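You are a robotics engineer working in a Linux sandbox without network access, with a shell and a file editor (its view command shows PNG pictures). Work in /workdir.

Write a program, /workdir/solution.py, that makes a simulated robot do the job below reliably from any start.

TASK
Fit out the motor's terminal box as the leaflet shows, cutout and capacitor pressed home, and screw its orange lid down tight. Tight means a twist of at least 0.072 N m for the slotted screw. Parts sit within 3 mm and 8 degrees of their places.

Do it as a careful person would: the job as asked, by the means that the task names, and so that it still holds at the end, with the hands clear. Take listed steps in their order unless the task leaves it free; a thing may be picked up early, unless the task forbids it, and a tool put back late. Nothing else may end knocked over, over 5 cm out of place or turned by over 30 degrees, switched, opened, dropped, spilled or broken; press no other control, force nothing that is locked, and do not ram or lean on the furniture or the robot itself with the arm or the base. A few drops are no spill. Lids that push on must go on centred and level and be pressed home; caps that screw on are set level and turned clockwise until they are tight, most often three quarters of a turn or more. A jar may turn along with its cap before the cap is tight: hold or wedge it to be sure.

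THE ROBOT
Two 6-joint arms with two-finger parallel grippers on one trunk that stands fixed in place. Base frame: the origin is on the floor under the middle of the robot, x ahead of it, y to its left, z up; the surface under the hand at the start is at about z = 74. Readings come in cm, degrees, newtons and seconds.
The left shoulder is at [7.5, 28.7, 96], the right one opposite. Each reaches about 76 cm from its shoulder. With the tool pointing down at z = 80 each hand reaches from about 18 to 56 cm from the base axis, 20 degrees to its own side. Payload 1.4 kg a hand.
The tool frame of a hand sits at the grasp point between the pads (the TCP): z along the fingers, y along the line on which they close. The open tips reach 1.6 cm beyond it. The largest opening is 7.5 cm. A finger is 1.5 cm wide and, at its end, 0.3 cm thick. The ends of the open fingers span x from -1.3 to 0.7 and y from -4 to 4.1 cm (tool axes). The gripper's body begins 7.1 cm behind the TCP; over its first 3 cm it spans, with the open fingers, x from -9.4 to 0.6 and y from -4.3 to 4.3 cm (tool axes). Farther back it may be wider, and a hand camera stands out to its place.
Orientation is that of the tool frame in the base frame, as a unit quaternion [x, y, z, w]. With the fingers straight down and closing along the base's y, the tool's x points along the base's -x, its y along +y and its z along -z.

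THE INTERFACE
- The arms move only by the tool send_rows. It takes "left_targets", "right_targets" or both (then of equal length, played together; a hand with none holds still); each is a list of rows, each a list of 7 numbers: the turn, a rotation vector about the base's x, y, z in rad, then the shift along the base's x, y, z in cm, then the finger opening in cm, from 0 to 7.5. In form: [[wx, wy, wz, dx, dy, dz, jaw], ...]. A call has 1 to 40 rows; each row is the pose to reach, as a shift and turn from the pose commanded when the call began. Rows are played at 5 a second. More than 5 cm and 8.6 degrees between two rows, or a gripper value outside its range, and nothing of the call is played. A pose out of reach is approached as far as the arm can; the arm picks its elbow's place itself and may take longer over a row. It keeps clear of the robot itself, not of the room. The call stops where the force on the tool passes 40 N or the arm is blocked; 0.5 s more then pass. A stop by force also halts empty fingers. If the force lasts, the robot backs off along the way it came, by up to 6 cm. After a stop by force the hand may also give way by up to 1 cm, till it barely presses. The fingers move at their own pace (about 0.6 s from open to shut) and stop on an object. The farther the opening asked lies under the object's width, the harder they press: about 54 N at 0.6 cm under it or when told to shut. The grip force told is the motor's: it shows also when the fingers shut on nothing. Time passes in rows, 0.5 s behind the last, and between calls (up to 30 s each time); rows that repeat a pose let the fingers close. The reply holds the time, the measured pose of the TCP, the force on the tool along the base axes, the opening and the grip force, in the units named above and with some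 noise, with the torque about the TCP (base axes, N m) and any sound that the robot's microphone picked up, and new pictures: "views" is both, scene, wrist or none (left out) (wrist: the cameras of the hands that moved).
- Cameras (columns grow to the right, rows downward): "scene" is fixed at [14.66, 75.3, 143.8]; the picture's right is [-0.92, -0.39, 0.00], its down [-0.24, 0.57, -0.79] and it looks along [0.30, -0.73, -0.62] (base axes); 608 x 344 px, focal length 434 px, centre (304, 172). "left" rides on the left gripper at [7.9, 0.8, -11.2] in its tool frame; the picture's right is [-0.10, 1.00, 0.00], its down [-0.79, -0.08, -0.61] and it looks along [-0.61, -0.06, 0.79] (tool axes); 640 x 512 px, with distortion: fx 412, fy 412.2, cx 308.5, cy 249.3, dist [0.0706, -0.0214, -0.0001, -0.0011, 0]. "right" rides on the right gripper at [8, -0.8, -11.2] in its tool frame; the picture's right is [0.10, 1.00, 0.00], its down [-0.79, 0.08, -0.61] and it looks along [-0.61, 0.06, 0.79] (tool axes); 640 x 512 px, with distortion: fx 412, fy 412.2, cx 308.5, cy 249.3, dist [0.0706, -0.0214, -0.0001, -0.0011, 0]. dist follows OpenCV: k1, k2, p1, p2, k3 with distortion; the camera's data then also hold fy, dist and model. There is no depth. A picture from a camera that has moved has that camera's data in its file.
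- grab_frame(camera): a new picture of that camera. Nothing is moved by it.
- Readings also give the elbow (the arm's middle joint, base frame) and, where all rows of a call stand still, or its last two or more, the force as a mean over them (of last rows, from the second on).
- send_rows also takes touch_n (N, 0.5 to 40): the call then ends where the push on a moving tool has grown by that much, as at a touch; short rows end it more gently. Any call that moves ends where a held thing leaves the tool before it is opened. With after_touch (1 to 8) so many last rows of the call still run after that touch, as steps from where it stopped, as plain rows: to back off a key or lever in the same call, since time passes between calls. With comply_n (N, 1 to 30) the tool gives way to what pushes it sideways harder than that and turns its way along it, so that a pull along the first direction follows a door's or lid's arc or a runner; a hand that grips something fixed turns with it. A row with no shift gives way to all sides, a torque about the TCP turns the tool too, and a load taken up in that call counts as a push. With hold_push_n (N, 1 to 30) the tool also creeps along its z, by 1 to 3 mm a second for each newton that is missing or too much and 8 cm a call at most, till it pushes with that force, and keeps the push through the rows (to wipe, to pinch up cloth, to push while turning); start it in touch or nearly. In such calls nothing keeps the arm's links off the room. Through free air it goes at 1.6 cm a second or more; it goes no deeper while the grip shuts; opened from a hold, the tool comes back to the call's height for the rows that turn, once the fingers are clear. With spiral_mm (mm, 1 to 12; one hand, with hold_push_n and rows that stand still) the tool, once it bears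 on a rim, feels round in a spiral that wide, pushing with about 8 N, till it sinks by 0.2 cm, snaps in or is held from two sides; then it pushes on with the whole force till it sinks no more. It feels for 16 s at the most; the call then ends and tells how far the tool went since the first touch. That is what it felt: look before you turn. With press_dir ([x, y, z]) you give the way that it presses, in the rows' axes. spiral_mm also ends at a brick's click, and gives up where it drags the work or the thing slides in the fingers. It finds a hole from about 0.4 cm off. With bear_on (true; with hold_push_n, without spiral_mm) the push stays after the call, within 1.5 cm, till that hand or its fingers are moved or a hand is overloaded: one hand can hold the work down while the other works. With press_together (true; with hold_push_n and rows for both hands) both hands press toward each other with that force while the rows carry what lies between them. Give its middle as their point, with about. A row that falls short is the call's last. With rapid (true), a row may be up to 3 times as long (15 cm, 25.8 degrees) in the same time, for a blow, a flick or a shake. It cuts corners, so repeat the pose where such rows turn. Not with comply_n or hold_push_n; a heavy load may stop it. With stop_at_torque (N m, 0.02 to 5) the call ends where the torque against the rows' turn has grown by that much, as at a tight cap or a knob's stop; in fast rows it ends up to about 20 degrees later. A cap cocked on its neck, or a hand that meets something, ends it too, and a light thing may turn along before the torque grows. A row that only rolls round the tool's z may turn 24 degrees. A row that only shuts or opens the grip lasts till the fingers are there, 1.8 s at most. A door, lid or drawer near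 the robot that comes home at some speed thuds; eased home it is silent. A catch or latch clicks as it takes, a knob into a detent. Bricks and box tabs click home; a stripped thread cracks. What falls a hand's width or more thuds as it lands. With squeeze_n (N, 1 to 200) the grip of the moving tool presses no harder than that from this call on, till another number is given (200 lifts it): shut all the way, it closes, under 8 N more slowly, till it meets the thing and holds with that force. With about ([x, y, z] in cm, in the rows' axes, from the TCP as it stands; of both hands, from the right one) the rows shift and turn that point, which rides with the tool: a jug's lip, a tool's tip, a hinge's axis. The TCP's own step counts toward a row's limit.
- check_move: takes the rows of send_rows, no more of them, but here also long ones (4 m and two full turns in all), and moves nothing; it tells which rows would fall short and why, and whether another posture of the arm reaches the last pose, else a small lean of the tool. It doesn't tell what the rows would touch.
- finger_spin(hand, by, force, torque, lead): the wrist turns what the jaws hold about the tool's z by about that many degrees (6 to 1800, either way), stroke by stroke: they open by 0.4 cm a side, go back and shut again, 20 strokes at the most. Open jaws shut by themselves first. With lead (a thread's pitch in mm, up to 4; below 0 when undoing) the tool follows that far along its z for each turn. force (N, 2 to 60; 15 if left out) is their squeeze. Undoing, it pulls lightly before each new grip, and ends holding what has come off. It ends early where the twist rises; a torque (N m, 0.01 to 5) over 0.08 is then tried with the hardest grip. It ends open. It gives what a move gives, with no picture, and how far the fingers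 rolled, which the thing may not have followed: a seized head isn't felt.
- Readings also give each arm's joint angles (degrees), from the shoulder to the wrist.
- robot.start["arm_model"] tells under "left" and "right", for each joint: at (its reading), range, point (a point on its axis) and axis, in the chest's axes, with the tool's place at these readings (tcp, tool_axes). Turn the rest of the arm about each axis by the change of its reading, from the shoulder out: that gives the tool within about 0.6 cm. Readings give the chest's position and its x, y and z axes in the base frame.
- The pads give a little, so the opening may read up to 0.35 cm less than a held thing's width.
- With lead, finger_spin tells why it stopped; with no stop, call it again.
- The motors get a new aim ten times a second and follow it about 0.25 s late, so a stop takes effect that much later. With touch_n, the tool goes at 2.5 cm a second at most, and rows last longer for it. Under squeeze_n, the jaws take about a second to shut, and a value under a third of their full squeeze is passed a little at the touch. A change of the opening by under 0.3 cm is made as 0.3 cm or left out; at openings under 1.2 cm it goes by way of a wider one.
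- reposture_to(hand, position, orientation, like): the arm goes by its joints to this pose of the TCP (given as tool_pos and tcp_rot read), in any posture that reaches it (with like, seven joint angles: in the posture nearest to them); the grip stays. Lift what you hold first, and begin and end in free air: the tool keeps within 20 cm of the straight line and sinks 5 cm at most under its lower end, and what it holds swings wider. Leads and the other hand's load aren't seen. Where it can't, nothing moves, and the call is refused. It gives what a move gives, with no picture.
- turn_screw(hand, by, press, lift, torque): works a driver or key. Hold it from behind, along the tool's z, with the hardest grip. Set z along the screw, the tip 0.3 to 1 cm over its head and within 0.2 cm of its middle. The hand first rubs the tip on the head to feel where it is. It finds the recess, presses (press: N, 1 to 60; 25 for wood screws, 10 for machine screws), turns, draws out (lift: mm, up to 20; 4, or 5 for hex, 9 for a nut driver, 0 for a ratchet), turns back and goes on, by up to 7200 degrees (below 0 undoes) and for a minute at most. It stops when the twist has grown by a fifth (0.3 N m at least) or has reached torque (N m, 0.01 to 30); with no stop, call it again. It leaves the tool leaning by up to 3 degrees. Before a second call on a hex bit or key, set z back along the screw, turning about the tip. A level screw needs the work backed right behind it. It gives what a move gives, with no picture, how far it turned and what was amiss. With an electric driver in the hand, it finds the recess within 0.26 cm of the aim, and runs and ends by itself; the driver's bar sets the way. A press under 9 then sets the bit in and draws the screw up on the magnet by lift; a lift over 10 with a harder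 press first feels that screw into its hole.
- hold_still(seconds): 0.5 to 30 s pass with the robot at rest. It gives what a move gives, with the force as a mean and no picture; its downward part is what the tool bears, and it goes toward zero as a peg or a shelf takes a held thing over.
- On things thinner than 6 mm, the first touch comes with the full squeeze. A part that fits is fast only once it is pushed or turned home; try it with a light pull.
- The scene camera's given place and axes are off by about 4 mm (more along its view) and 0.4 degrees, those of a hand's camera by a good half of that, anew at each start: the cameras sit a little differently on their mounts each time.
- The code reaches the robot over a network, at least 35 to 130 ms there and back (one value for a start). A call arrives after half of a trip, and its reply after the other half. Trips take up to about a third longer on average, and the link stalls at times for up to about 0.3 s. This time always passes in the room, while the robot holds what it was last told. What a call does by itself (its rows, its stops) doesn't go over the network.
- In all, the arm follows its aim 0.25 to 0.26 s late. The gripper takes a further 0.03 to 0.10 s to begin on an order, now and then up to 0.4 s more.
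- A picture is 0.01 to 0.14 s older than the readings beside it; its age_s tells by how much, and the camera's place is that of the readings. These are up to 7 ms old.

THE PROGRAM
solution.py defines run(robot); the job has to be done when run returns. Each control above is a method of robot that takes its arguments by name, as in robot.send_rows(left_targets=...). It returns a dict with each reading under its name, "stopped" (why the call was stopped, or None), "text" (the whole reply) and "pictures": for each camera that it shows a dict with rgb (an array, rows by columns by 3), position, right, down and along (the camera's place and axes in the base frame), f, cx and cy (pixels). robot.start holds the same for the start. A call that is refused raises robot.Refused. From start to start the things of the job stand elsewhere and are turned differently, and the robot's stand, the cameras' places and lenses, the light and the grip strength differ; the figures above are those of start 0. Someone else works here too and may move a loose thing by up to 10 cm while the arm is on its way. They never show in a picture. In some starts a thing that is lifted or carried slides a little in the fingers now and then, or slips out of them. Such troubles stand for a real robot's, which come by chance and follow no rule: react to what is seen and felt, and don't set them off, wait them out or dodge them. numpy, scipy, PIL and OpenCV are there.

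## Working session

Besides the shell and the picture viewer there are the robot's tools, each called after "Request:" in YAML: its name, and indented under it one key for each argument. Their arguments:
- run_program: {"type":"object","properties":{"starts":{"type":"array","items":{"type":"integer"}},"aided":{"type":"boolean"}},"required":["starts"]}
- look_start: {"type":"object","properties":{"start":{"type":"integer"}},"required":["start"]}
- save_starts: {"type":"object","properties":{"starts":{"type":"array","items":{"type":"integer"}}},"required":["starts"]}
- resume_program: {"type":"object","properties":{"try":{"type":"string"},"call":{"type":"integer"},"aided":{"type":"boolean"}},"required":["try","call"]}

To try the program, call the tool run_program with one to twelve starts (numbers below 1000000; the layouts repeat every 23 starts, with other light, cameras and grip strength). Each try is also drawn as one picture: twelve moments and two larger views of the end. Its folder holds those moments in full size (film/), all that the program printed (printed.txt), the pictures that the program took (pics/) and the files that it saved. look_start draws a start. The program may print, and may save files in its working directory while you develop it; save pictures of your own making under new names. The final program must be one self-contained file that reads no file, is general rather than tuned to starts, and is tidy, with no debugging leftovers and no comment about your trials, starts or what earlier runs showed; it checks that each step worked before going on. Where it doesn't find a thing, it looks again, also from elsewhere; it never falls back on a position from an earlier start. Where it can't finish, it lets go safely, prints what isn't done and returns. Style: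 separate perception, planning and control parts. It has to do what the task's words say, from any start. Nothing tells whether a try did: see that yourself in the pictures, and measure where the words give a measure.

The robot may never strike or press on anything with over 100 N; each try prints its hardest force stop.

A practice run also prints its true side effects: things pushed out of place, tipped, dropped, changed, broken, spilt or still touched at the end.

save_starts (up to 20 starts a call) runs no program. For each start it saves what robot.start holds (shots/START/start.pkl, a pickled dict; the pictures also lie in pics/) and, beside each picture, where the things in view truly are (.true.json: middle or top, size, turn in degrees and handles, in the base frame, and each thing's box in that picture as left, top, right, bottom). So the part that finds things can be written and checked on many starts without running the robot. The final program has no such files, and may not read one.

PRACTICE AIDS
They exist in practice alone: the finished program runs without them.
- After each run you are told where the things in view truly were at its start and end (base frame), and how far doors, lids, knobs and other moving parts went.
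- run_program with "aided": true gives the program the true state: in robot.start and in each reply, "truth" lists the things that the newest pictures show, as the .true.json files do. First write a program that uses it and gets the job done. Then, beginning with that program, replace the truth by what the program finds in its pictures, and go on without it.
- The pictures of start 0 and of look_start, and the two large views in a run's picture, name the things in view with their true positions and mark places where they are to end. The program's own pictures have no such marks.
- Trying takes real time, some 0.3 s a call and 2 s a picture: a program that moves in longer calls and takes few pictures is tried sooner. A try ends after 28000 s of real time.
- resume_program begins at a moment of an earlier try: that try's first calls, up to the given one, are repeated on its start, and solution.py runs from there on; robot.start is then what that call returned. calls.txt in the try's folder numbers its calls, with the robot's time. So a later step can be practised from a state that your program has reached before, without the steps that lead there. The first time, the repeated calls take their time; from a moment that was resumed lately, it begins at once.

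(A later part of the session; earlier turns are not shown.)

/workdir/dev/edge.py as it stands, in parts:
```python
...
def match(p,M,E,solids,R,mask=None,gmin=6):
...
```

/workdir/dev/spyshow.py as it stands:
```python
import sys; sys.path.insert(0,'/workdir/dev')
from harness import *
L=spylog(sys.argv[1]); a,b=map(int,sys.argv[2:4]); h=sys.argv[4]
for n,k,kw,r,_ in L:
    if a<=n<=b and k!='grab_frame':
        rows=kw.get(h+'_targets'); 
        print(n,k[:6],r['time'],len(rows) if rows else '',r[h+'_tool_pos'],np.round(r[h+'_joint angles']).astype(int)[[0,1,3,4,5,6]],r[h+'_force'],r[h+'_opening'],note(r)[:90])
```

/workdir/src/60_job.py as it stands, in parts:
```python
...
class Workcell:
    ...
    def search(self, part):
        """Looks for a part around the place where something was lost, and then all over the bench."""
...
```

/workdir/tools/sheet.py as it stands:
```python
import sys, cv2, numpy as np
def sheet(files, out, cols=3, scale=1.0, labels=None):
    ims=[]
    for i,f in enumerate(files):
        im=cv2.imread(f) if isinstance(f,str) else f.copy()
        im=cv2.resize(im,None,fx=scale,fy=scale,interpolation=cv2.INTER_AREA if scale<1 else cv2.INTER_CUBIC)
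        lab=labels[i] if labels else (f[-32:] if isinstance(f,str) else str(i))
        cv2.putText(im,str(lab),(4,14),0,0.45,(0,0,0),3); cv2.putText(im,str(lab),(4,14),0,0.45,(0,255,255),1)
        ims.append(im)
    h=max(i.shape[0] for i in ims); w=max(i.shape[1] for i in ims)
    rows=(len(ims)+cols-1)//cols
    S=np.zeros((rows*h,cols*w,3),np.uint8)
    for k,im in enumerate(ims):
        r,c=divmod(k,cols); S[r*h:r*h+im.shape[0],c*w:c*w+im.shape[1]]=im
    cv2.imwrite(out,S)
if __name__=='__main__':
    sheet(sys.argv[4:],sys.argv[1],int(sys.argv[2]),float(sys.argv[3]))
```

```bash
cd /workdir; cat src/50_control.py; cat src/25_parts.py | sed -n 60,110p
```

```text
# ======================================================================================
# Control of one arm. Poses and postures are true ones: the readings corrected by the calibration.
# ======================================================================================

PLAY, STRAIGHTEST_ELBOW, MOST_GIVE = np.radians([1.1, 28.0, 10.0])
HARDEST_PRESS, EMPTY = 30, 0.25


class Trouble(Exception):
    """A step went wrong in a way that looking again and starting over may mend."""


class Stopped(Trouble):
    """The robot ended a call early."""


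class Missing(Trouble):
    """A part was not found, or something else is wrong that starting over will not mend."""


class Hand:
    def __init__(self, robot, name):
        self.robot, self.name = robot, name
        self.told, self.arm, self.mount, self.wood = Arm(name), Arm(name), CAMERA_MOUNT[name], None
        self.snapped, self.anchored = False, True
        self.take(robot.start)
        self.command, self.lead = self.read.copy(), np.zeros(6)
        self.jaw = float(np.clip(self.opening, 0, FULL_OPENING))

    def take(self, reply):
        """Fuses the rounded joint angles and the rounded tool pose of a reply."""
        name, side = self.name, 1 if self.name == "left" else -1
        angles = np.radians(reply[name + "_joint angles"])[[0, 1, 3, 4, 5, 6]]
        joints = (angles - (0, 0, 0, 0, np.pi / 2, 0)) * (-side, 1, 1, 1, side, side)
        tool = frame(Rotation.from_quat(reply[name + "_tcp_rot"]).as_matrix(), reply[name + "_tool_pos"])
        model = self.told.forward(joints)
        miss = np.r_[log_rot(tool[:3, :3] @ model[:3, :3].T), tool[:3, 3] - model[:3, 3], np.zeros(6)]
        scale = np.r_[[1e-3] * 3, [7e-3] * 3, [6e-4] * 6]
        rows = np.vstack([self.told.jacobian(joints), np.eye(6)]) / scale[:, None]
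        self.read = joints + np.linalg.lstsq(rows, miss / scale, rcond=None)[0]
        self.opening, self.force = reply[name + "_opening"], np.array(reply[name + "_force"])
        self.reply = reply

    @property
    def posture(self):
        return self.read + self.arm.error(self.read)

    @property
    def pose(self):
        return self.arm.forward(self.posture)

    def play(self, commands, jaws, **options):
        """Plays one row for each command (joint angles as they are read)."""
        origin, tools = self.told.forward(self.command), self.told.forward(np.array(commands))
        rows = np.c_[log_rot(tools[:, :3, :3] @ origin[:3, :3].T), tools[:, :3, 3] - origin[:3, 3], jaws]
        try:
            self.take(self.robot.send_rows(**{self.name + "_targets": rows.tolist()}, **options))
        except self.robot.Refused as refusal:
            raise Stopped(f"a move was refused ({refusal})") from refusal
        self.command, self.jaw = commands[-1], jaws[-1]
        self.snapped |= "snap" in self.reply["text"] or "click" in self.reply["text"]
        if self.reply["stopped"] or "out of reach" in self.reply["text"]:
            reason = self.reply["stopped"] or f"a pose was out of the {self.name} arm's reach"
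            self.anchor()
            raise Stopped(reason)

    def anchor(self):
        """Commands the pose that is read. Rows count from the commanded pose, which a stop leaves unknown."""
        self.command, self.lead, self.anchored = self.read.copy(), np.zeros(6), False
        tool = self.told.forward(self.command)
        pose = {"position": tool[:3, 3].tolist(), "orientation": Rotation.from_matrix(tool[:3, :3]).as_quat().tolist()}
        with contextlib.suppress(self.robot.Refused):
            self.take(self.robot.reposture_to(hand=self.name, like=list(self.reply[self.name + "_joint angles"]), **pose))
            self.anchored = not self.reply["stopped"]

    def send(self, commands, pace=1.0, **options):
        """Goes through commands, split into rows of a length that the robot takes. The elbow is kept bent, as a
        stretched arm neither keeps its course nor reads forces well."""
        rows, last = [], self.command
        for command in commands:
            command = command + max(STRAIGHTEST_ELBOW - command[2], 0) * np.array([0, -0.5, 1, -0.5, 0, 0])
            probe = self.told.forward(last + (command - last) * np.linspace(0, 1, 9)[:, None])
            length = np.linalg.norm(np.diff(probe[:, :3, 3], axis=0), axis=1).max() * 8 / 3.5
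            turn = max(angle_between(probe[:-1], probe[1:]).max() * 8 / 8.0, np.degrees(np.abs(command - last).max()) / 9.0)
            count = int(max(length, turn) / pace) + 1
            rows += [last + (command - last) * k / count for k in range(1, count + 1)]
            last = command
        for first in range(0, len(rows), 20):
            self.play(rows[first : first + 20], [self.jaw] * len(rows[first : first + 20]), **options)

    def rest(self, rows=2):
        self.send([self.command] * rows)

    def follow(self, postures, pace=1.0, **options):
        self.send([q - self.arm.error(q - self.arm.offsets) + self.lead for q in postures], pace, **options)

    def reach(self, pose, pace=0.5, **options):
        """Goes straight to a pose."""
        here = self.pose
        turn, way = log_rot(pose[:3, :3] @ here[:3, :3].T), pose[:3, 3] - here[:3, 3]
        count = int(max(np.linalg.norm(way) / 3.0, np.degrees(np.linalg.norm(turn)) / 6.0) / pace) + 1
        shares = np.arange(1, count + 1) / count
        poses = np.array([frame(exp_rot(s * turn) @ here[:3, :3], here[:3, 3] + s * way) for s in shares])
        self.follow(self.arm.solve(poses), **options)

    def settle(self, pose, tolerance=(0.08, 0.08, 0.2), tries=4, point=(0, 0, TIP_Z)):
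        """Goes to a pose in free air and corrects the command till the arm has come to rest close to it."""
        goal = self.arm.solve(pose)
        for _ in range(tries):
            self.reach(pose)
            miss = (apply(pose, [point]) - apply(self.pose, [point]))[0]
            if np.all(np.abs(miss) < tolerance) and angle_between(pose, self.pose) < 1.0:
                return True
            self.lead = np.clip(self.lead + 0.7 * (goal - self.posture), -0.08, 0.08)
        return False

    def dip(self, pose, high, low):
        """Rises to one height over a pose and comes straight down to another. Every joint comes in from the same
        side each time, so that friction and play shift the landing by the same amount."""
        line = self.arm.solve(np.array([shift(z=z) @ pose for z in np.linspace(high, low, int((high - low) / 0.25) + 2)]))
        way = (line[0] - line[-1]) / (high - low)
        aside = np.where(way > 0, 1, -1) * np.maximum(PLAY - 0.7 * np.abs(way), 0) * (1, 0.3, 0, 0, 1, 1)
        self.lead = np.zeros(6)
        self.follow([line[0], line[0] + aside, line[0] + aside, line[0] + 0.3 * aside, line[0], *line, line[-1]])

    def land(self, pose, high, low, tries=6):
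        """Dips over a pose till the readings say that the tool is right above it; returns the pose commanded."""
        command = pose
        for count in range(tries):
            self.dip(command, high, low)
            miss = twist(inverse(self.pose) @ shift(z=low) @ pose)
            if np.linalg.norm(miss * (6, 6, 6, 1, 1, 0.4)) < 0.05 + 0.015 * count:
                break
            command = command @ from_twist(miss / (1 + 0.3 * count))
        return command

    def bear(self, pose, point, newtons, rows=2):
        """Pushes straight down at a point: each joint is commanded on by as much as it gives under that load.
        Returns False if it has to push less hard, as the robot would take the arm for blocked."""
        posture = self.arm.solve(pose)
        give = self.arm.give(posture, point, newtons)
        excess = max(np.abs(give).max() / MOST_GIVE, 1.0)
        self.follow([posture + give / excess] * rows, 0.5)
        return excess == 1.0

    def press(self, pose, point):
        """Pushes down harder and harder till something snaps: as far as it can by the joints' give, and from there
        on by letting the robot creep."""
        bearing = True
        for newtons in (*range(4, HARDEST_PRESS, 3), *[HARDEST_PRESS] * 5):
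            if self.snapped:
                break
            if bearing:
                bearing = self.bear(pose, point, newtons) and newtons < 24
            else:
                self.play([self.command] * 8, [self.jaw] * 8, hold_push_n=newtons, press_dir=[0, 0, -1])
                self.anchored = False
        if not self.anchored:
            self.anchor()

    def ease(self):
        """Takes back whatever the arm presses with."""
        self.lead = np.zeros(6)
        self.follow([self.posture], 0.5)

    def set_jaw(self, opening, squeeze=200):
        self.jaw = float(np.clip(opening, 0, FULL_OPENING))
        self.send([self.command], squeeze_n=squeeze)

    def look(self):
        view = View(self.robot.grab_frame(camera=self.name)["pictures"][self.name])
        view.read = self.told.solve(view.pose @ inverse(CAMERA_MOUNT[self.name]))
        view.hand, view.opening = self.name, self.opening
        return self.place(view)

    def place(self, view):
        """Gives one of this hand's views the camera pose that the present calibration implies."""
        view.tool = self.arm.forward(view.read + self.arm.error(view.read))
        view.pose, view.wood = view.tool @ self.mount, self.wood
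        view.blind = view.paint(finger_shape(view.opening, np.vstack([FINGER, FINGER_ROOT[1:]])), view.tool, 3)
        view.blind[BODY_ROW:] = True
        return view
                 [(-0.25, 0.85), (-0.2, 1.05)], CLIPS + (0, 0.24, 1.48), turns=(0,), feet=-0.08)
GROMMET = Part("grommet", grommet_shape(), (1.6, 8), face_marks((0.71, 0.7, 0.94), "black", "black", (-0.3, 0, 0.3)),
               FLAT_RESTS, [(Y, 1.4, [(0, 0, 0.1)]), (X, 2.1, [(0, 0, 0.1)])],
               SMALL_PADS, (0, BOX_WALL / 2 - BOX_Y, -0.96))
LID = Part("lid", lid_shape(), (35, 260), [],
           [np.eye(3)], [(X, 2 * HOOD_X, [(0, y, 1.9) for y in (0, -1.5, 1.5)])],
           [(-0.3, 0.5), (0.0, 1.0)], (0, 0, 0), feet=LID_LIP)
SCREW = Part("screw", screw_shape(), (0.25, 2.2), [],
             [ry(79.5), rx(180)], [(Y, 0.88, [HEAD_HEIGHT / 2 * Z]), (ry(10.5) @ Z, 1.8, [-0.56 * Z])],
             [(-0.1, 1.25), (0.15, 1.25)], (0, 0, 0), turns=range(0, 360, 10), detours=[(0,), (0,)])
FITTINGS = (BLOCK, CUTOUT, CAPACITOR, GROMMET)
PARTS = FITTINGS + (LID, SCREW)


@functools.lru_cache(maxsize=None)
def closed_box(slip, side=0, end=0):
    """The lid, which sits this far along the box's y, with one long wall and one end wall under it: -1, 1 or none."""
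    solids, edges = list(LID.shape.solids), [LID.shape.edges]
    if side:
        solids += [cuboid(*sorted(side * (BOX_X - depth) for depth in (0, 0.1)), -BOX_Y, BOX_Y, -BOX_HEIGHT, 0) - slip * Y]
        edges += [line((side * BOX_X, -BOX_Y, 0), (side * BOX_X, BOX_Y, 0), 0.3)]
        edges += [label_edges(0.2) - np.r_[slip * Y, 0, 0, 0]] if side < 0 else []
    if end:
        solids += [cuboid(-BOX_X, BOX_X, *sorted(end * (BOX_Y - depth) for depth in (0, 0.1)), -BOX_HEIGHT, 0) - slip * Y]
        edges += [line((-BOX_X, end * BOX_Y, 0), (BOX_X, end * BOX_Y, 0), 0.3)]
    return Shape(solids, edges, 0.3)


class Seating:
    """How a part goes in. By heights above its seat: where it is stopped (each with the least and the greatest
    miss that ends there), below which it is surely in, down to where a trial is commanded, from where it is
    lowered, and down to where the fingers have room. Then the push that it gets while held (N), whether it has to
    snap home, and how exactly it has to be set along the box's y, where nothing guides it."""

    def __init__(self, ledges, inside, trial, above, release=0.0, push=3.0, snaps=False, slack=np.inf):
        self.ledges, self.inside, self.trial, self.above, self.release = ledges, inside, trial, above, release
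        self.push, self.snaps, self.slack = push, snaps, slack


ANY_MISS = (0.075, np.inf)
SCREW_LEDGES = {SHANK_LENGTH: (0.19, np.inf), SHANK_LENGTH - LID_PLATE: (0.1, 0.25)}
SEATINGS = {
    BLOCK: Seating({1.1: ANY_MISS}, 0.5, 0.45, 3.2, push=6),
    CUTOUT: Seating({0.6: ANY_MISS}, 0.33, -0.05, 3.1, push=18, snaps=True),
    CAPACITOR: Seating({1.6: ANY_MISS}, 1.2, 0.75, 3.0, release=0.8, push=0, snaps=True, slack=0.1),
    GROMMET: Seating({1.9: ANY_MISS, 1.6: ANY_MISS}, 1.25, 0.95, 3.0, push=9),
    LID: Seating({LID_LIP: ANY_MISS}, 0.2, -0.3, 3.0, slack=0.06),
    SCREW: Seating(SCREW_LEDGES, 0.84, 0.6, 3.0, release=0.7, push=0),
}
LID_PLAY, SCREW_STANDS, SCREW_SEATED, THREAD_PITCH = 0.12, 0.56, 0.05, 0.08
SCREW_TURN = 360 * (SCREW_STANDS - SCREW_SEATED) / THREAD_PITCH
```

```bash
cd /workdir; python tools/sheet.py tmp/a.png 4 0.45 runs/085_start167/{485_pre,487_tips,489_tips,491_tips,493_tips,496_tips,498_tips,500_tips}.jpg; cd dev; python spyshow.py 085_start167 484 502 right | cut -c1-200
```

```text
484 send_r 943.9 7 [65.29, -5.73, 78.26] [ 17  75  37  29  65 -25] [-0.9, -0.6, -0.5] 2.44 
486 send_r 948.1 16 [65.65, -4.86, 75.47] [ 18  80  34  27  66 -24] [-1.4, -1.3, 1.6] 2.45 
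488 send_r 952.3 16 [65.37, -5.18, 75.81] [ 18  78  38  25  66 -24] [-2.3, -0.5, 1.2] 2.44 
490 send_r 956.6 16 [64.64, -6.03, 76.11] [ 18  74  45  22  66 -24] [-0.6, 0.1, 0.3] 2.44 
492 send_r 960.9 16 [64.41, -6.32, 76.6] [ 17  73  46  23  64 -26] [-0.7, 0.2, 1.2] 2.44 
494 send_r 962.1 1 [64.39, -6.24, 76.56] [ 17  73  46  23  64 -26] [-1.0, 0.1, 0.7] 2.14 
495 send_r 965.9 16 [64.76, -5.82, 75.9] [ 18  75  43  23  65 -25] [-0.2, 0.1, 0.7] 2.14 
497 send_r 970.2 16 [64.58, -6.25, 76.28] [ 17  73  46  22  66 -24] [-1.4, 0.0, 0.5] 2.14 
499 send_r 974.5 16 [64.69, -5.97, 75.85] [ 18  74  45  22  66 -24] [-0.9, -0.3, 1.1] 2.14 
501 send_r 976.3 4 [64.57, -6.1, 78.36] [ 18  72  44  26  66 -24] [1.8, 1.2, -0.4] 2.14 
502 send_r 977.3 2 [64.57, -6.1, 78.35] [ 18  72  44  26  66 -24] [1.5, -0.1, -0.4] 2.14 
```

View /workdir/tmp/a.png

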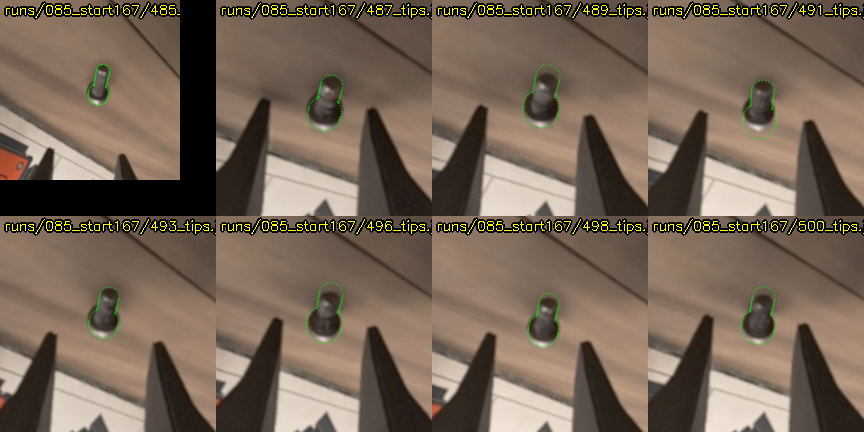

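```bash
cd /workdir; sed -n 112,186p runs/085_start168/log.txt | cut -c1-200
```

```text
[376 t=687] lid_on_box [-0.18 -0.93 -0.08 -0.07 -0.03  0.13] [(0.0, -0.1, 1.3, 0, 0.0)]
CHECKPOINT s5 call 376 t=686.9
[376 t=687] ===== set screw 1
[380 t=699] PLAN screw [30.38  1.74] rest 0 score 0.76 right stop [ 38.57 -14.94] lean -11 cost 3.8 ASKEW tilt 12 yaw -4 o 3.4 true ([30.3, 2.0, 74.4], 79, 146.0)
 again [-0.51  0.27  0.33  0.18]
  tips [ 0.3  -0.39  1.37]
  tips [ 0.02 -0.48  1.36]
  tips [ 0.15 -0.54  1.34]
  tips [ 0.   -0.47  1.35]
[397 t=757] TROUBLE the fingers did not close on the screw as they should
Trying again: the fingers did not close on the screw as they should.
[404 t=769] PLAN screw [30.01  2.53] rest 0 score 0.76 right stop [54.57 -0.94] lean -39 cost 22.6  true ([30.2, 2.9, 74.3], 80, 91.0)
 again [-0.3  -0.09  0.67 -0.03]
  tips [0.71 0.01 0.83]
  tips [ 0.26 -0.03  1.19]
picked screw right w0.88 lean -39/-39 cost 22.6 [ 0.04 -0.    1.38] [ 0.39 -0.01  1.16] 0.75
  grip change [0. 0. 0.] [ 0.35 -0.01 -0.22] goal
[425 t=812] put down [54.87 -0.71]
[429 t=819] PLAN screw [55.44 -1.36] rest 0 score 1.00 right stop [54.57 -0.94] lean -35 cost 21.0  true ([56.2, -1.4, 74.3], 80, -103.0)
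 again [ 0.89  0.05 -0.47 -0.45]
  tips [1.02 0.57 0.65]
  tips [0.42 0.65 1.08]
[441 t=846] TROUBLE the fingers did not close on the screw as they should
Trying again: the fingers did not close on the screw as they should.
[450 t=863] PLAN screw [57.01 -1.54] rest 0 score 1.00 right stop [54.57 -0.94] lean -40 cost 22.4  true ([57.7, -1.4, 74.3], 80, -101.0)
 again [ 0.99  0.03 -0.5  -0.54]
  tips [0.91 0.51 0.66]
  tips [0.87 1.24 1.96]
  tips [0.86 0.46 0.7 ]
  tips [0.68 0.75 1.84]
  tips [0.68 0.45 0.84]
  tips [1.17 0.43 0.44]
  tips [1.16 0.4  0.43]
[469 t=907] TROUBLE the fingers do not get around the screw
Trying again: the fingers do not get around the screw.
[479 t=926] PLAN screw [57.34 -1.3 ] rest 0 score 1.00 right stop [54.57 -0.94] lean -40 cost 22.4  true ([58.0, -1.3, 74.3], 80, -81.0)
 again [-0.35  0.1  -0.74 -0.41]
  tips [1.31 0.68 0.32]
  tips [0.78 0.42 0.76]
  tips [0.87 0.5  0.68]
  tips [0.72 0.97 0.81]
  tips [0.94 0.9  0.62]
  tips [1.1  0.39 0.49]
  tips [-0.35  0.79  2.62]
[497 t=970] TROUBLE the fingers do not get around the screw
Trying again: the fingers do not get around the screw.
[502 t=978] PLAN screw [57.85 -0.78] rest 0 score 1.00 right stop [54.57 -0.94] lean -35 cost 21.9  true ([58.1, -1.3, 74.3], 80, -82.0)
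 again [ 1.68  0.08  0.08 -0.46]
  tips [0.58 0.09 0.97]
  tips [0.64 0.64 0.92]
  tips [0.84 0.56 0.78]
  tips [0.46 0.68 1.05]
[517 t=1015] TROUBLE the fingers did not close on the screw as they should
Trying again: the fingers did not close on the screw as they should.
[522 t=1023] PLAN screw [59.8  -1.29] rest 0 score 1.00 right stop [54.57 -0.94] lean -45 cost 24.1  true ([60.0, -1.7, 74.3], 80, -85.0)
 again [-0.4   0.08 -0.05 -0.37]
  tips [ 2.04  0.73 -0.62]
  tips [1.1  0.36 0.37]
  tips [0.73 1.06 0.73]
  tips [-0.15  0.52  2.82]
  tips [0.65 0.77 0.81]
[540 t=1063] TROUBLE the fingers did not close on the screw as they should
Trying again: the fingers did not close on the screw as they should.
[548 t=1079] LOST screw [59.07 -3.12] ([61.4, -2.2, 74.3], 80, -76.0)
[550 t=1084] PLAN screw [38.59 11.42] rest 0 score 0.75 left stop [36.57 33.06] lean 0 cost 14.4  true ([38.4, 11.5, 74.4], 79, 169.0)
 again [ 0.42  0.26 -0.54  0.31]
  tips [0.51 0.66 1.07]
  tips [0.04 0.7  1.07]
picked screw left w1.8 lean 0/0 cost 14.4 [-0.1   0.55  1.15] [0.02 0.46 1.03] 1.72
  grip change [-0. -0. -0.] [ 0.12 -0.09 -0.12] goal
[574 t=1143] put down [36.68 32.88]
[578 t=1148] PLAN screw [36.38 32.8 ] rest 0 score 1.00 left final lean -39 cost 10.3  true ([36.9, 32.3, 74.3], 80, -114.0)
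 again [-0.18 -0.06 -0.18  0.11]
  tips [-0.04  0.02  1.44]
picked screw left w0.88 lean -39/40 cost 10.3 [ 0.04 -0.    1.38] [ 0.05 -0.    1.48] 0.76
```

```bash
cd /workdir; sed -n 274,440p runs/085_start168/log.txt | grep -v "Trying" | cut -c1-170
```

```text
[831 t=1628] ===== set screw 4
[835 t=1634] stock [('screw', [61.0, -2.0])]
[840 t=1652] PLAN screw [61.13 -1.89] rest 0 score 0.67 right stop [35.57 15.06] lean -44 cost 44.4  true ([61.4, -2.2, 74.3], 80, -76.0)
 again [ 0.52 -0.09  0.46  0.19]
  tips [ 1.59 -0.07 -0.12]
  tips [ 1.7  -0.44 -0.24]
  tips [-0.32 -0.08  3.15]
  tips [1.11 0.04 0.35]
  tips [0.21 0.15 2.45]
  tips [0.67 0.43 0.8 ]
  tips [0.28 0.85 2.45]
[859 t=1692] TROUBLE the fingers do not get around the screw
[865 t=1703] PLAN screw [61.12 -2.1 ] rest 0 score 0.67 right stop [54.57 -0.94] lean -39 cost 31.9  true ([61.4, -2.4, 74.3], 80, -88.0)
 again [-0.42 -0.11  0.53 -0.16]
  tips [1.03 0.19 0.56]
  tips [ 1.33 -0.24  0.3 ]
  tips [ 1.34 -0.19  0.3 ]
  tips [ 0.12 -0.05  2.76]
  tips [ 0.65 -0.08  0.87]
[884 t=1740] TROUBLE the fingers did not close on the screw as they should
[892 t=1756] LOST screw [59.68 -2.59] ([62.9, -3.2, 74.3], 80, -83.0)
[894 t=1758] stock [('screw', [63.0, -3.0])]
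[896 t=1761] PLAN screw [62.74 -3.3 ] rest 0 score 0.65 right stop [54.57 -0.94] lean -39 cost 28.4  true ([62.9, -3.2, 74.3], 80, -83.0)
 again [-0.54  0.15  0.44 -0.23]
  tips [1.41 0.25 0.23]
  tips [0.9  0.04 0.67]
  tips [1.06 0.1  0.54]
  tips [0.35 0.02 2.28]
  tips [ 0.74 -0.11  0.8 ]
  tips [ 1.1  -0.06  0.5 ]
  tips [0.16 0.11 2.32]
[914 t=1798] TROUBLE the fingers do not get around the screw
[919 t=1807] PLAN screw [62.69 -3.19] rest 0 score 0.65 right stop [54.57 -0.94] lean -39 cost 28.4  true ([62.9, -3.2, 74.3], 80, -82.0)
 again [-0.1  -0.07  0.56  0.63]
  tips [0.76 0.22 0.79]
  tips [1.05 0.06 0.54]
  tips [1.24 0.02 0.39]
  tips [0.09 0.08 2.58]
  tips [0.28 0.02 1.18]
  tips [0.97 0.07 0.61]
  tips [ 1.18 -0.08  0.44]
[937 t=1844] TROUBLE the fingers do not get around the screw
[946 t=1862] LOST screw [60.55 -4.52] ([62.9, -3.2, 74.3], 80, -82.0)
[948 t=1865] stock [('screw', [62.0, -3.0])]
[950 t=1867] PLAN screw [62.26 -3.47] rest 0 score 0.59 right stop [54.57 -0.94] lean -39 cost 28.2  true ([62.9, -3.2, 74.3], 80, -82.0)
 again [ 0.26 -0.16  0.28  0.21]
  tips [0.68 0.09 0.85]
  tips [ 1.38 -0.01  0.27]
  tips [0.31 0.19 2.23]
  tips [1.02 0.   0.57]
  tips [0.5  0.16 2.15]
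  tips [ 1.02 -0.05  0.56]
  tips [ 1.37 -0.01  0.28]
[968 t=1905] TROUBLE the fingers do not get around the screw
[977 t=1921] LOST screw [60.38 -4.58] ([62.9, -3.2, 74.3], 80, -82.0)
[980 t=1928] stock [('screw', [63.0, -3.0])]
[982 t=1930] PLAN screw [62.77 -3.25] rest 0 score 0.66 right stop [54.57 -0.94] lean -39 cost 28.4  true ([62.9, -3.2, 74.3], 80, -82.0)
 again [-0.39  0.06  0.5   0.32]
  tips [1.2  0.21 0.41]
  tips [1.   0.03 0.59]
  tips [1.05 0.05 0.54]
  tips [0.15 0.17 2.55]
  tips [0.35 0.05 1.12]
[1000 t=1964] TROUBLE the fingers did not close on the screw as they should
[1005 t=1972] PLAN screw [63.08 -3.44] rest 0 score 0.66 right stop [54.57 -0.94] lean -39 cost 28.7  true ([63.4, -3.4, 74.3], 80, -93.0)
 again [-0.41  0.02  0.62  0.28]
  tips [1.04 0.2  0.54]
  tips [0.86 0.06 0.7 ]
  tips [0.6  0.09 1.98]
  tips [1.02 0.01 0.56]
  tips [ 0.37 -0.    2.01]
  tips [1.41 0.03 0.25]
  tips [0.47 0.2  2.34]
[1023 t=2012] TROUBLE the fingers do not get around the screw
[1028 t=2020] PLAN screw [63.18 -3.51] rest 0 score 0.66 right stop [54.57 -0.94] lean -39 cost 28.8  true ([63.4, -3.4, 74.3], 80, -92.0)
 again [-0.26 -0.02  0.54  0.44]
  tips [0.78 0.23 0.77]
  tips [0.94 0.01 0.64]
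  tips [0.96 0.03 0.63]
  tips [0.15 0.08 2.32]
  tips [0.69 0.05 0.84]
  tips [ 1.22 -0.02  0.4 ]
  tips [0.36 0.14 2.15]
[1047 t=2060] TROUBLE the fingers do not get around the screw
[1052 t=2068] PLAN screw [63.21 -3.56] rest 0 score 0.66 right stop [54.57 -0.94] lean -39 cost 28.8  true ([63.5, -3.5, 74.3], 80, -92.0)
 again [-0.11 -0.06  0.57  0.48]
  tips [0.96 0.22 0.62]
  tips [1.07 0.09 0.53]
  tips [0.13 0.08 2.23]
  tips [ 1.2  -0.01  0.42]
  tips [0.43 0.17 2.24]
  tips [0.61 0.04 0.91]
[1072 t=2108] TROUBLE the fingers did not close on the screw as they should
[1080 t=2124] LOST screw [62.36 -4.68] ([65.1, -3.1, 74.3], 80, 159.0)
[1083 t=2131] stock [('screw', [65.0, -4.0])]
[1085 t=2134] PLAN screw [65.43 -3.65] rest 0 score 0.71 right stop [32.57  0.06] lean 34 cost 6.3 ASKEW tilt 34 yaw 12 o 2.5 true ([65.1, -3.1, 74.3], 80, 159.0)
 again [-0.67  0.32 -0.35  0.26]
  tips [ 0.58 -0.91  1.49]
  tips [ 0.13 -0.48  1.74]
  tips [ 0.01 -0.55  1.68]
[1100 t=2173] TROUBLE the fingers did not close on the screw as they should
[1108 t=2187] LOST screw [64.63 -3.41] ([68.8, -4.9, 74.3], 80, -3.0)
[1110 t=2190] stock [('screw', [69.0, -5.0])]
[1112 t=2192] PLAN RAKE screw [68.84 -5.36] right cost -4.3 slack 0.0 lean -59 stroke [-10.15   3.69   0.  ] tip [72.8  -5.68 74.63] true ([68.8, -4.9, 74.3], 80, -3.0)
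 again [-1.12  0.33  0.13  0.28]
[1130 t=2240] LOST screw [59.35 -1.91] ([66.5, -4.0, 74.3], 80, -30.0)
[1132 t=2243] stock [('screw', [67.0, -4.0])]
[1134 t=2245] PLAN screw [66.82 -4.48] rest 0 score 0.76 right stop [32.57  0.06] lean 37 cost 6.5 ASKEW tilt 37 yaw 0 o 2.5 true ([66.5, -4.0, 74.3], 80, -30.0)
 again [-0.19  0.45 -0.2   0.28]
  tips [ 0.58 -1.01  1.43]
  tips [ 0.18 -0.42  1.84]
  tips [ 0.11 -0.57  1.72]
[1149 t=2284] TROUBLE the fingers did not close on the screw as they should
[1154 t=2289] PLAN screw [67.84 -4.18] rest 0 score 0.76 right stop [32.57  0.06] lean 41 cost 7.2 ASKEW tilt -41 yaw 3 o 2.5 true ([67.7, -3.6, 74.3], 80, -178.0)
 again [-0.06 -0.03  0.56  0.2 ]
  tips [-0.59  0.55  1.76]
  tips [-0.47  0.54  1.76]
[1167 t=2320] TROUBLE the fingers did not close on the screw as they should
CHECKPOINT s9 call 1172 t=2333.0
[1172 t=2333] ===== tighten the screw in hole 1
[1172 t=2333] STROKES ('left', 140, -45)
 1179 hold [-0.05 -0.13  0.03] 0.77 0.88 -> (135.0, False) [(0.4, -66), (0.4, -153), (0.4, -16)]
 1187 hold [-0.01 -0.13  0.06] 0.77 0.85 -> (135.0, False) [(0.3, 158), (0.4, -153), (0.4, -16)]
 1195 hold [ 0.02 -0.02  0.11] 0.77 0.85 -> (135.0, False) [(0.3, 36), (0.4, -153), (0.4, -16)]
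 1203 hold [0.09 0.02 0.  ] 0.76 0.83 -> (135.0, False) [(0.3, -93), (0.4, -153), (0.4, -16)]
[1214 t=2437] head 0.4860235242402524 [(-4.3, -5.5, 0.3, 0, 127.0)]
CHECKPOINT s10 call 1214 t=2437.4
[1214 t=2437] ===== tighten the screw in hole 4
[1221 t=2457] PLAN RAKE screw [69.28 -2.28] right cost -1.9 slack 0.0 lean -62 stroke [-10.69   0.     0.  ] tip [72.72 -2.07 74.87] true ([68.4, -2.3, 74.3], 80, -65.0)
 again [ 0.29 -0.21 -0.15 -0.77]
[1239 t=2507] LOST screw [59.29 -2.28] ([68.0, -2.3, 74.3], 80, -64.0)
[1241 t=2510] stock [('screw', [69.0, -2.0])]
[1243 t=2512] PLAN RAKE screw [68.8  -2.31] right cost -3.2 slack 0.0 lean -61 stroke [-10.8   0.    0. ] tip [72.35 -2.06 74.82] true ([68.0, -2.3, 74.3], 80, -64.0)
 again [ 0.42  0.35 -0.44  0.25]
[1263 t=2568] LOST screw [58.7  -2.31] ([67.1, -1.5, 74.3], 80, -78.0)
[1265 t=2570] stock [('screw', [68.0, -1.0])]
[1267 t=2573] PLAN RAKE screw [67.93 -1.44] right cost -4.6 slack 0.0 lean -59 stroke [-12.97   4.72   0.  ] tip [71.59 -1.48 74.61] true ([67.1, -1.5, 74.3], 80, -78.0)
 again [-0.05  0.45 -0.5   0.33]
[1284 t=2623] LOST screw [55.62  3.04] ([64.5, 1.9, 74.3], 80, -5.0)
[1286 t=2625] stock [('screw', [64.0, 1.0])]
[1288 t=2628] PLAN screw [64.32  1.32] rest 0 score 0.66 right stop [32.57  0.06] lean 37 cost 7.1 ASKEW tilt 36 yaw 15 o 2.5 true ([64.5, 1.9, 74.3], 80, -5.0)
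 again [ 0.17  0.63  0.37 -0.03]
  tips [ 0.68 -1.08  1.56]
  tips [-0.11 -0.31  1.98]
  tips [-0.04 -0.51  1.84]
[1302 t=2664] TROUBLE the fingers did not close on the screw as they should
[1307 t=2669] PLAN screw [65.47  1.82] rest 0 score 0.66 right stop [32.57  0.06] lean 41 cost 7.3 ASKEW tilt 41 yaw -2 o 2.5 true ([65.6, 2.4, 74.3], 80, -21.0)
 again [0.   0.44 0.36 0.28]
  tips [ 0.58 -1.08  1.4 ]
  tips [ 0.27 -0.46  1.92]
  tips [ 0.07 -0.59  1.79]
```

```bash
cd /workdir; cat > tools/pickstats.py <<'E'
import re,sys,glob,collections
import numpy as np
rows=[]
lo=int(sys.argv[1]); hi=int(sys.argv[2]) if len(sys.argv)>2 else 999
for f in sorted(glob.glob('runs/*_start*/log.txt')):
    r=int(f.split('/')[1][:3])
    if r<lo or r>hi: continue
    cur=None
    for l in open(f):
        m=re.match(r'\[(\d+) t=\d+\] PLAN screw \[\s*(\S+)\s+(\S+?)\s*\] rest (\d) score \S+ (\w+) (final|stop \[.*?\]) lean (-?\d+) cost (\S+)(.*)',l)
        if m:
            x,y=float(m[2]),float(m[3]); b=28.7 if m[5]=='left' else -28.7
            t=re.search(r'tilt (-?\d+) yaw (-?\d+)',m[9])
            cur=dict(f=f.split('/')[1],call=int(m[1]),r=np.hypot(x-7.5,y-b),final=m[6]=='final',lean=int(m[7]),tilt=int(t[1]) if t else None,yaw=int(t[2]) if t else 0,n=0,y=0)
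            continue
        if cur is None: continue
        if l.startswith('  tips'):
            cur['n']+=1
            v=re.findall(r'-?\d+\.\d*',l)
            if len(v)==3: cur['y']=float(v[1])
        elif l.startswith('picked screw'): cur['out']='ok'; cur['w']=float(l.split()[3][1:]); rows.append(cur); cur=None
        elif 'TROUBLE' in l:
            cur['out']='close' if 'did not close' in l else 'around' if 'get around' in l else 'other'; rows.append(cur); cur=None
def key(r):
    kind='askew>20' if r['tilt'] is not None and abs(r['tilt'])>20 else 'askew' if r['tilt'] is not None else 'square'
    return kind, 'len' if abs(r['y'])>0.35 else 'head', 'graze' if r['lean']<-27 else 'mid' if r['lean']<20 else 'top', 'far' if r['r']>52 else 'near'
T=collections.defaultdict(collections.Counter)
for r in rows: T[key(r)][r['out']]+=1
for k in sorted(T): print(k,dict(T[k]))
if len(sys.argv)>3:
    for r in rows:
        if eval(sys.argv[3]): print(r['f'],r['call'],round(r['r']),r['lean'],r['tilt'],r['yaw'],r['n'],r['out'])
E
python tools/pickstats.py 60 84; echo; python tools/pickstats.py 85; sed -n 136,222p runs/085_start169/log.txt | grep -v Trying | cut -c1-170
```

```text
('askew', 'head', 'graze', 'far') {'ok': 2, 'close': 1, 'around': 1}
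('askew', 'head', 'mid', 'far') {'ok': 1}
('askew', 'head', 'mid', 'near') {'ok': 1}
('askew', 'head', 'top', 'far') {'close': 1, 'ok': 1}
('askew', 'head', 'top', 'near') {'ok': 8, 'other': 8, 'close': 1}
('askew', 'len', 'mid', 'near') {'close': 1}
('askew', 'len', 'top', 'far') {'close': 1}
('askew', 'len', 'top', 'near') {'close': 2, 'ok': 7, 'other': 1}
('askew>20', 'head', 'graze', 'far') {'close': 1, 'other': 1}
('askew>20', 'head', 'mid', 'far') {'ok': 1}
('askew>20', 'head', 'top', 'far') {'close': 1}
('askew>20', 'head', 'top', 'near') {'other': 12}
('askew>20', 'len', 'graze', 'far') {'close': 3}
('askew>20', 'len', 'top', 'far') {'close': 1}
('askew>20', 'len', 'top', 'near') {'close': 1, 'other': 1}
('square', 'head', 'graze', 'far') {'ok': 17, 'close': 3, 'around': 1}
('square', 'head', 'graze', 'near') {'around': 13, 'ok': 273, 'other': 8, 'close': 20}
('square', 'head', 'mid', 'far') {'ok': 1}
('square', 'head', 'mid', 'near') {'around': 28, 'ok': 192, 'other': 3, 'close': 1}
('square', 'head', 'top', 'near') {'ok': 120, 'close': 28, 'other': 2}
('square', 'len', 'graze', 'far') {'ok': 7}
('square', 'len', 'graze', 'near') {'around': 7, 'close': 1}
('square', 'len', 'mid', 'far') {'ok': 1}
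('square', 'len', 'mid', 'near') {'ok': 32}
('square', 'len', 'top', 'near') {'ok': 1}

('askew', 'head', 'graze', 'far') {'around': 13, 'close': 1}
('askew', 'head', 'mid', 'near') {'close': 1, 'ok': 1}
('askew', 'head', 'top', 'near') {'ok': 1}
('askew', 'len', 'graze', 'far') {'around': 1}
('askew', 'len', 'mid', 'near') {'close': 1}
('askew>20', 'len', 'top', 'far') {'close': 4}
('square', 'head', 'graze', 'far') {'ok': 1, 'close': 4, 'around': 5}
('square', 'head', 'graze', 'near') {'ok': 40, 'close': 8, 'other': 1}
('square', 'head', 'mid', 'near') {'ok': 21}
('square', 'head', 'top', 'near') {'ok': 4}
('square', 'len', 'graze', 'far') {'around': 4, 'ok': 2, 'close': 3}
('square', 'len', 'mid', 'near') {'ok': 7, 'close': 1}
 again [ 0.28 -0.24  0.17  0.06]
  tips [0.06 0.22 1.37]
[495 t=1054] TROUBLE the fingers did not close on the screw as they should
[505 t=1075] LOST screw [ 35.11 -11.39] ([38.4, -12.7, 74.3], 80, 151.0)
[507 t=1080] PLAN screw [33.64  7.2 ] rest 0 score 0.83 right stop [33.4  -6.03] lean -4 cost 13.5  true ([34.4, 7.3, 74.3], 80, 72.0)
 again [ 1.02 -0.09 -0.19 -0.27]
  tips [0.01 0.13 1.11]
  tips [-0.3  -0.08  1.14]
picked screw right w0.88 lean -4/-4 cost 13.5 [-0.26 -0.    1.29] [-0.25 -0.01  1.13] 0.76
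  grip change [0. 0. 0.] [ 0.01 -0.01 -0.16] goal
[531 t=1135] put down [33.51 -5.89]
[535 t=1140] PLAN screw [33.45 -6.08] rest 0 score 1.00 left final lean -39 cost 9.3  true ([33.8, -6.6, 74.3], 80, -5.0)
 again [-0.87 -0.15  0.19  0.09]
  tips [0.4  0.27 1.08]
  tips [ 0.25 -0.12  1.2 ]
  tips [0.06 0.04 1.36]
[551 t=1177] TROUBLE the fingers did not close on the screw as they should
[560 t=1196] LOST screw [33.22 -5.69] ([38.4, -11.2, 74.3], 79, 0.0)
[562 t=1200] PLAN screw [ 50.63 -18.95] rest 0 score 0.82 right stop [30.4  -5.03] lean 0 cost 13.4  true ([50.4, -19.6, 74.3], 80, -171.0)
 again [-0.16  0.25  0.17 -0.15]
  tips [-0.09  0.06  1.08]
  tips [ 0.15 -0.14  1.08]
  tips [-0.01 -0.06  1.08]
picked screw right w0.88 lean 0/0 cost 13.4 [ 0.06 -0.    1.28] [ 0.   -0.03  1.03] 0.76
  grip change [ 0.  0. -0.] [-0.06 -0.03 -0.25] goal
[587 t=1254] put down [30.46 -5.01]
[591 t=1259] PLAN screw [30.22 -5.  ] rest 0 score 1.00 left final lean -39 cost 9.3  true ([30.8, -5.8, 74.3], 80, -115.0)
 again [ 0.58 -0.19  0.24 -0.33]
  tips [0.2  0.12 1.25]
picked screw left w0.88 lean -39/40 cost 9.3 [ 0.04 -0.    1.38] [0.37 0.   1.31] 0.76
  grip change [ 0. -0.  0.] [ 0.33  0.   -0.06] goal
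  607 aim [ 0.   -0.02  0.28] off [-0.02 -0.24  3.08] site 1.00 part 0.90 [0.41 1.34] (-4.3, 5.4, 2.9, 1, -56.0)
  609 aim [ 0.   -0.02  0.28] off [-0.04 -0.15  2.23] site 1.00 part 0.91 [0.32 1.29] (-4.4, 5.4, 2.0, 1, -56.0)
  611 aim [ 0.   -0.02  0.28] off [-0.41  0.21  2.07] site 1.00 part 0.90 [0.41 1.34] (-4.7, 5.8, 1.9, 1, -57.0)
  613 aim [ 0.   -0.02  0.28] off [-0.25  0.57  1.42] site 0.99 part 0.85 [0.4  1.34] (-4.6, 6.2, 1.3, 1, -57.0)
  615 aim [ 0.    0.   -0.03] off [-0.17 -0.11  1.89] site 1.00 part 0.90 [0.4  1.34] (-4.5, 5.5, 1.7, 1, -57.0)
  617 aim [ 0.    0.   -0.03] off [ 0.05 -0.02  1.05] site 1.00 part 0.87 [0.39 1.33] (-4.3, 5.6, 0.8, 1, -57.0)
  619 aim [ 0.    0.   -0.03] off [ 0.05 -0.03  1.01] site 1.00 part 0.97 [0.39 1.33] (-4.3, 5.6, 0.8, 1, -57.0)
  621 aim [-0.03  0.03 -0.04] off [ 0.01 -0.06  0.96] site 1.00 part 0.97 [0.39 1.33] (-4.3, 5.6, 0.8, 1, -57.0)
  623 aim [-0.03  0.03 -0.04] off [ 0.03 -0.06  0.97] site 1.00 part 0.97 [0.39 1.33] (-4.3, 5.6, 0.8, 1, -57.0)
  625 aim [-0.04  0.05 -0.06] off [0.23 0.21 1.48] site 1.00 part 0.90 [0.41 1.34] (-4.2, 5.8, 1.3, 0, -57.0)
  627 aim [-0.04  0.05 -0.04] off [ 0.01 -0.03  0.98] site 1.00 part 0.91 [0.39 1.33] (-4.3, 5.6, 0.8, 0, -57.0)
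  629 aim [-0.04  0.05 -0.04] off [ 0.06 -0.01  0.99] site 1.00 part 0.88 [0.39 1.33] (-4.3, 5.6, 0.8, 1, -57.0)
[629 t=1335] TROUBLE the fingertips meet the lid before the screw is in
[640 t=1352] put down [34.57 -0.25]
[645 t=1360] PLAN screw [34.64 -0.19] rest 0 score 1.00 left final lean -39 cost 9.3  true ([34.8, -0.7, 74.3], 80, -148.0)
 again [ 0.55 -0.06 -0.03 -0.  ]
  tips [ 0.57 -0.03  0.93]
  tips [0.02 0.01 1.39]
[657 t=1382] TROUBLE the fingers did not close on the screw as they should
[666 t=1398] LOST screw [34.62  0.29] ([35.0, -4.2, 74.3], 80, -26.0)
[668 t=1402] stock [('screw', [35.0, -4.0])]
[670 t=1405] PLAN screw [34.74 -3.79] rest 0 score 0.81 left final lean -39 cost 9.3  true ([35.0, -4.2, 74.3], 80, -26.0)
 again [ 0.38 -0.21 -0.02  0.14]
  tips [ 0.49 -0.02  1.  ]
  tips [ 0.21 -0.05  1.23]
picked screw left w0.88 lean -39/40 cost 9.3 [ 0.04 -0.    1.38] [0.23 0.01 1.2 ] 0.76
  grip change [-0. -0. -0.] [ 0.18  0.01 -0.17] goal
  687 aim [-0.04  0.05 -0.04] off [0.1  0.13 3.36] site 0.98 part 0.86 [0.2  1.19] (-4.2, 5.7, 2.8, 0, -164.0)
  689 aim [-0.04  0.05 -0.04] off [-0.    0.02  2.49] site 0.99 part 0.93 [0.2  1.19] (-4.2, 5.6, 1.8, 0, -164.0)
  691 aim [-0.04  0.05 -0.04] off [-0.43  0.31  2.16] site 1.00 part 0.90 [0.19 1.18] (-4.7, 5.8, 1.6, 0, -165.0)
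  693 aim [-0.04  0.05 -0.04] off [-0.05  0.15  1.41] site 0.99 part 0.89 [0.2  1.19] (-4.3, 5.6, 0.8, 2, -165.0)
  695 aim [ 0.01 -0.02  0.08] off [-0.07 -0.17  2.19] site 0.98 part 0.81 [0.23 1.21] (-4.3, 5.4, 1.6, 1, -165.0)
  697 aim [ 0.01 -0.02  0.08] off [-0.09 -0.02  1.  ] site 0.99 part 1.00 [0.21 1.19] (-4.3, 5.5, 0.4, 0, -165.0)
  699 aim [ 0.01 -0.02  0.08] off [-0.09 -0.04  1.  ] site 0.99 part 0.89 [0.19 1.18] (-4.3, 5.5, 0.4, 0, -164.0)
  701 aim [ 0.01 -0.02  0.08] off [-0.08 -0.02  0.96] site 0.99 part 0.93 [0.21 1.2 ] (-4.3, 5.5, 0.4, 0, -163.0)
  703 aim [ 0.01 -0.02  0.08] off [-0.07 -0.02  0.96] site 0.99 part 0.93 [0.21 1.2 ] (-4.3, 5.5, 0.4, 0, -163.0)
[703 t=1460] TROUBLE the fingertips meet the lid before the screw is in
[714 t=1478] put down [35.25 14.7 ]
[719 t=1488] PLAN screw [35.57 14.39] rest 0 score 1.00 left final lean -39 cost 9.3  true ([36.3, 14.2, 74.3], 80, 26.0)
 again [-0.29  0.02 -0.   -0.08]
  tips [0.34 0.05 1.13]
  tips [0.23 0.05 1.23]
  tips [ 0.17 -0.01  1.27]
picked screw left w0.88 lean -39/40 cost 9.3 [ 0.04 -0.    1.38] [ 0.17 -0.    1.27] 0.76
  grip change [ 0. -0.  0.] [ 0.13 -0.   -0.11] goal
  736 aim [ 0.01 -0.02  0.08] off [0.09 0.02 3.47] site 0.97 part 0.93 [0.14 1.25] (-4.1, 5.6, 2.8, 2, -165.0)
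  738 aim [ 0.01 -0.02  0.08] off [-0.04 -0.07  2.39] site 0.96 part 0.81 [0.19 1.28] (-4.3, 5.5, 1.7, 1, -165.0)
  740 aim [ 0.01 -0.02  0.08] off [-0.59  0.14  2.03] site 0.99 part 0.88 [0.13 1.24] (-4.8, 5.7, 1.5, 1, -166.0)
  742 aim [ 0.01 -0.02  0.08] off [-0.19  0.12  1.63] site 1.00 part 0.94 [0.15 1.26] (-4.4, 5.7, 1.0, 3, -165.0)
  744 aim [0.02 0.01 0.18] off [-0.03 -0.12  2.44] site 0.96 part 0.83 [0.12 1.23] (-4.2, 5.4, 1.8, 1, -165.0)
  746 aim [0.02 0.01 0.18] off [-0.08 -0.02  1.28] site 0.99 part 1.00 [0.14 1.25] (-4.3, 5.5, 0.5, 1, -165.0)
```

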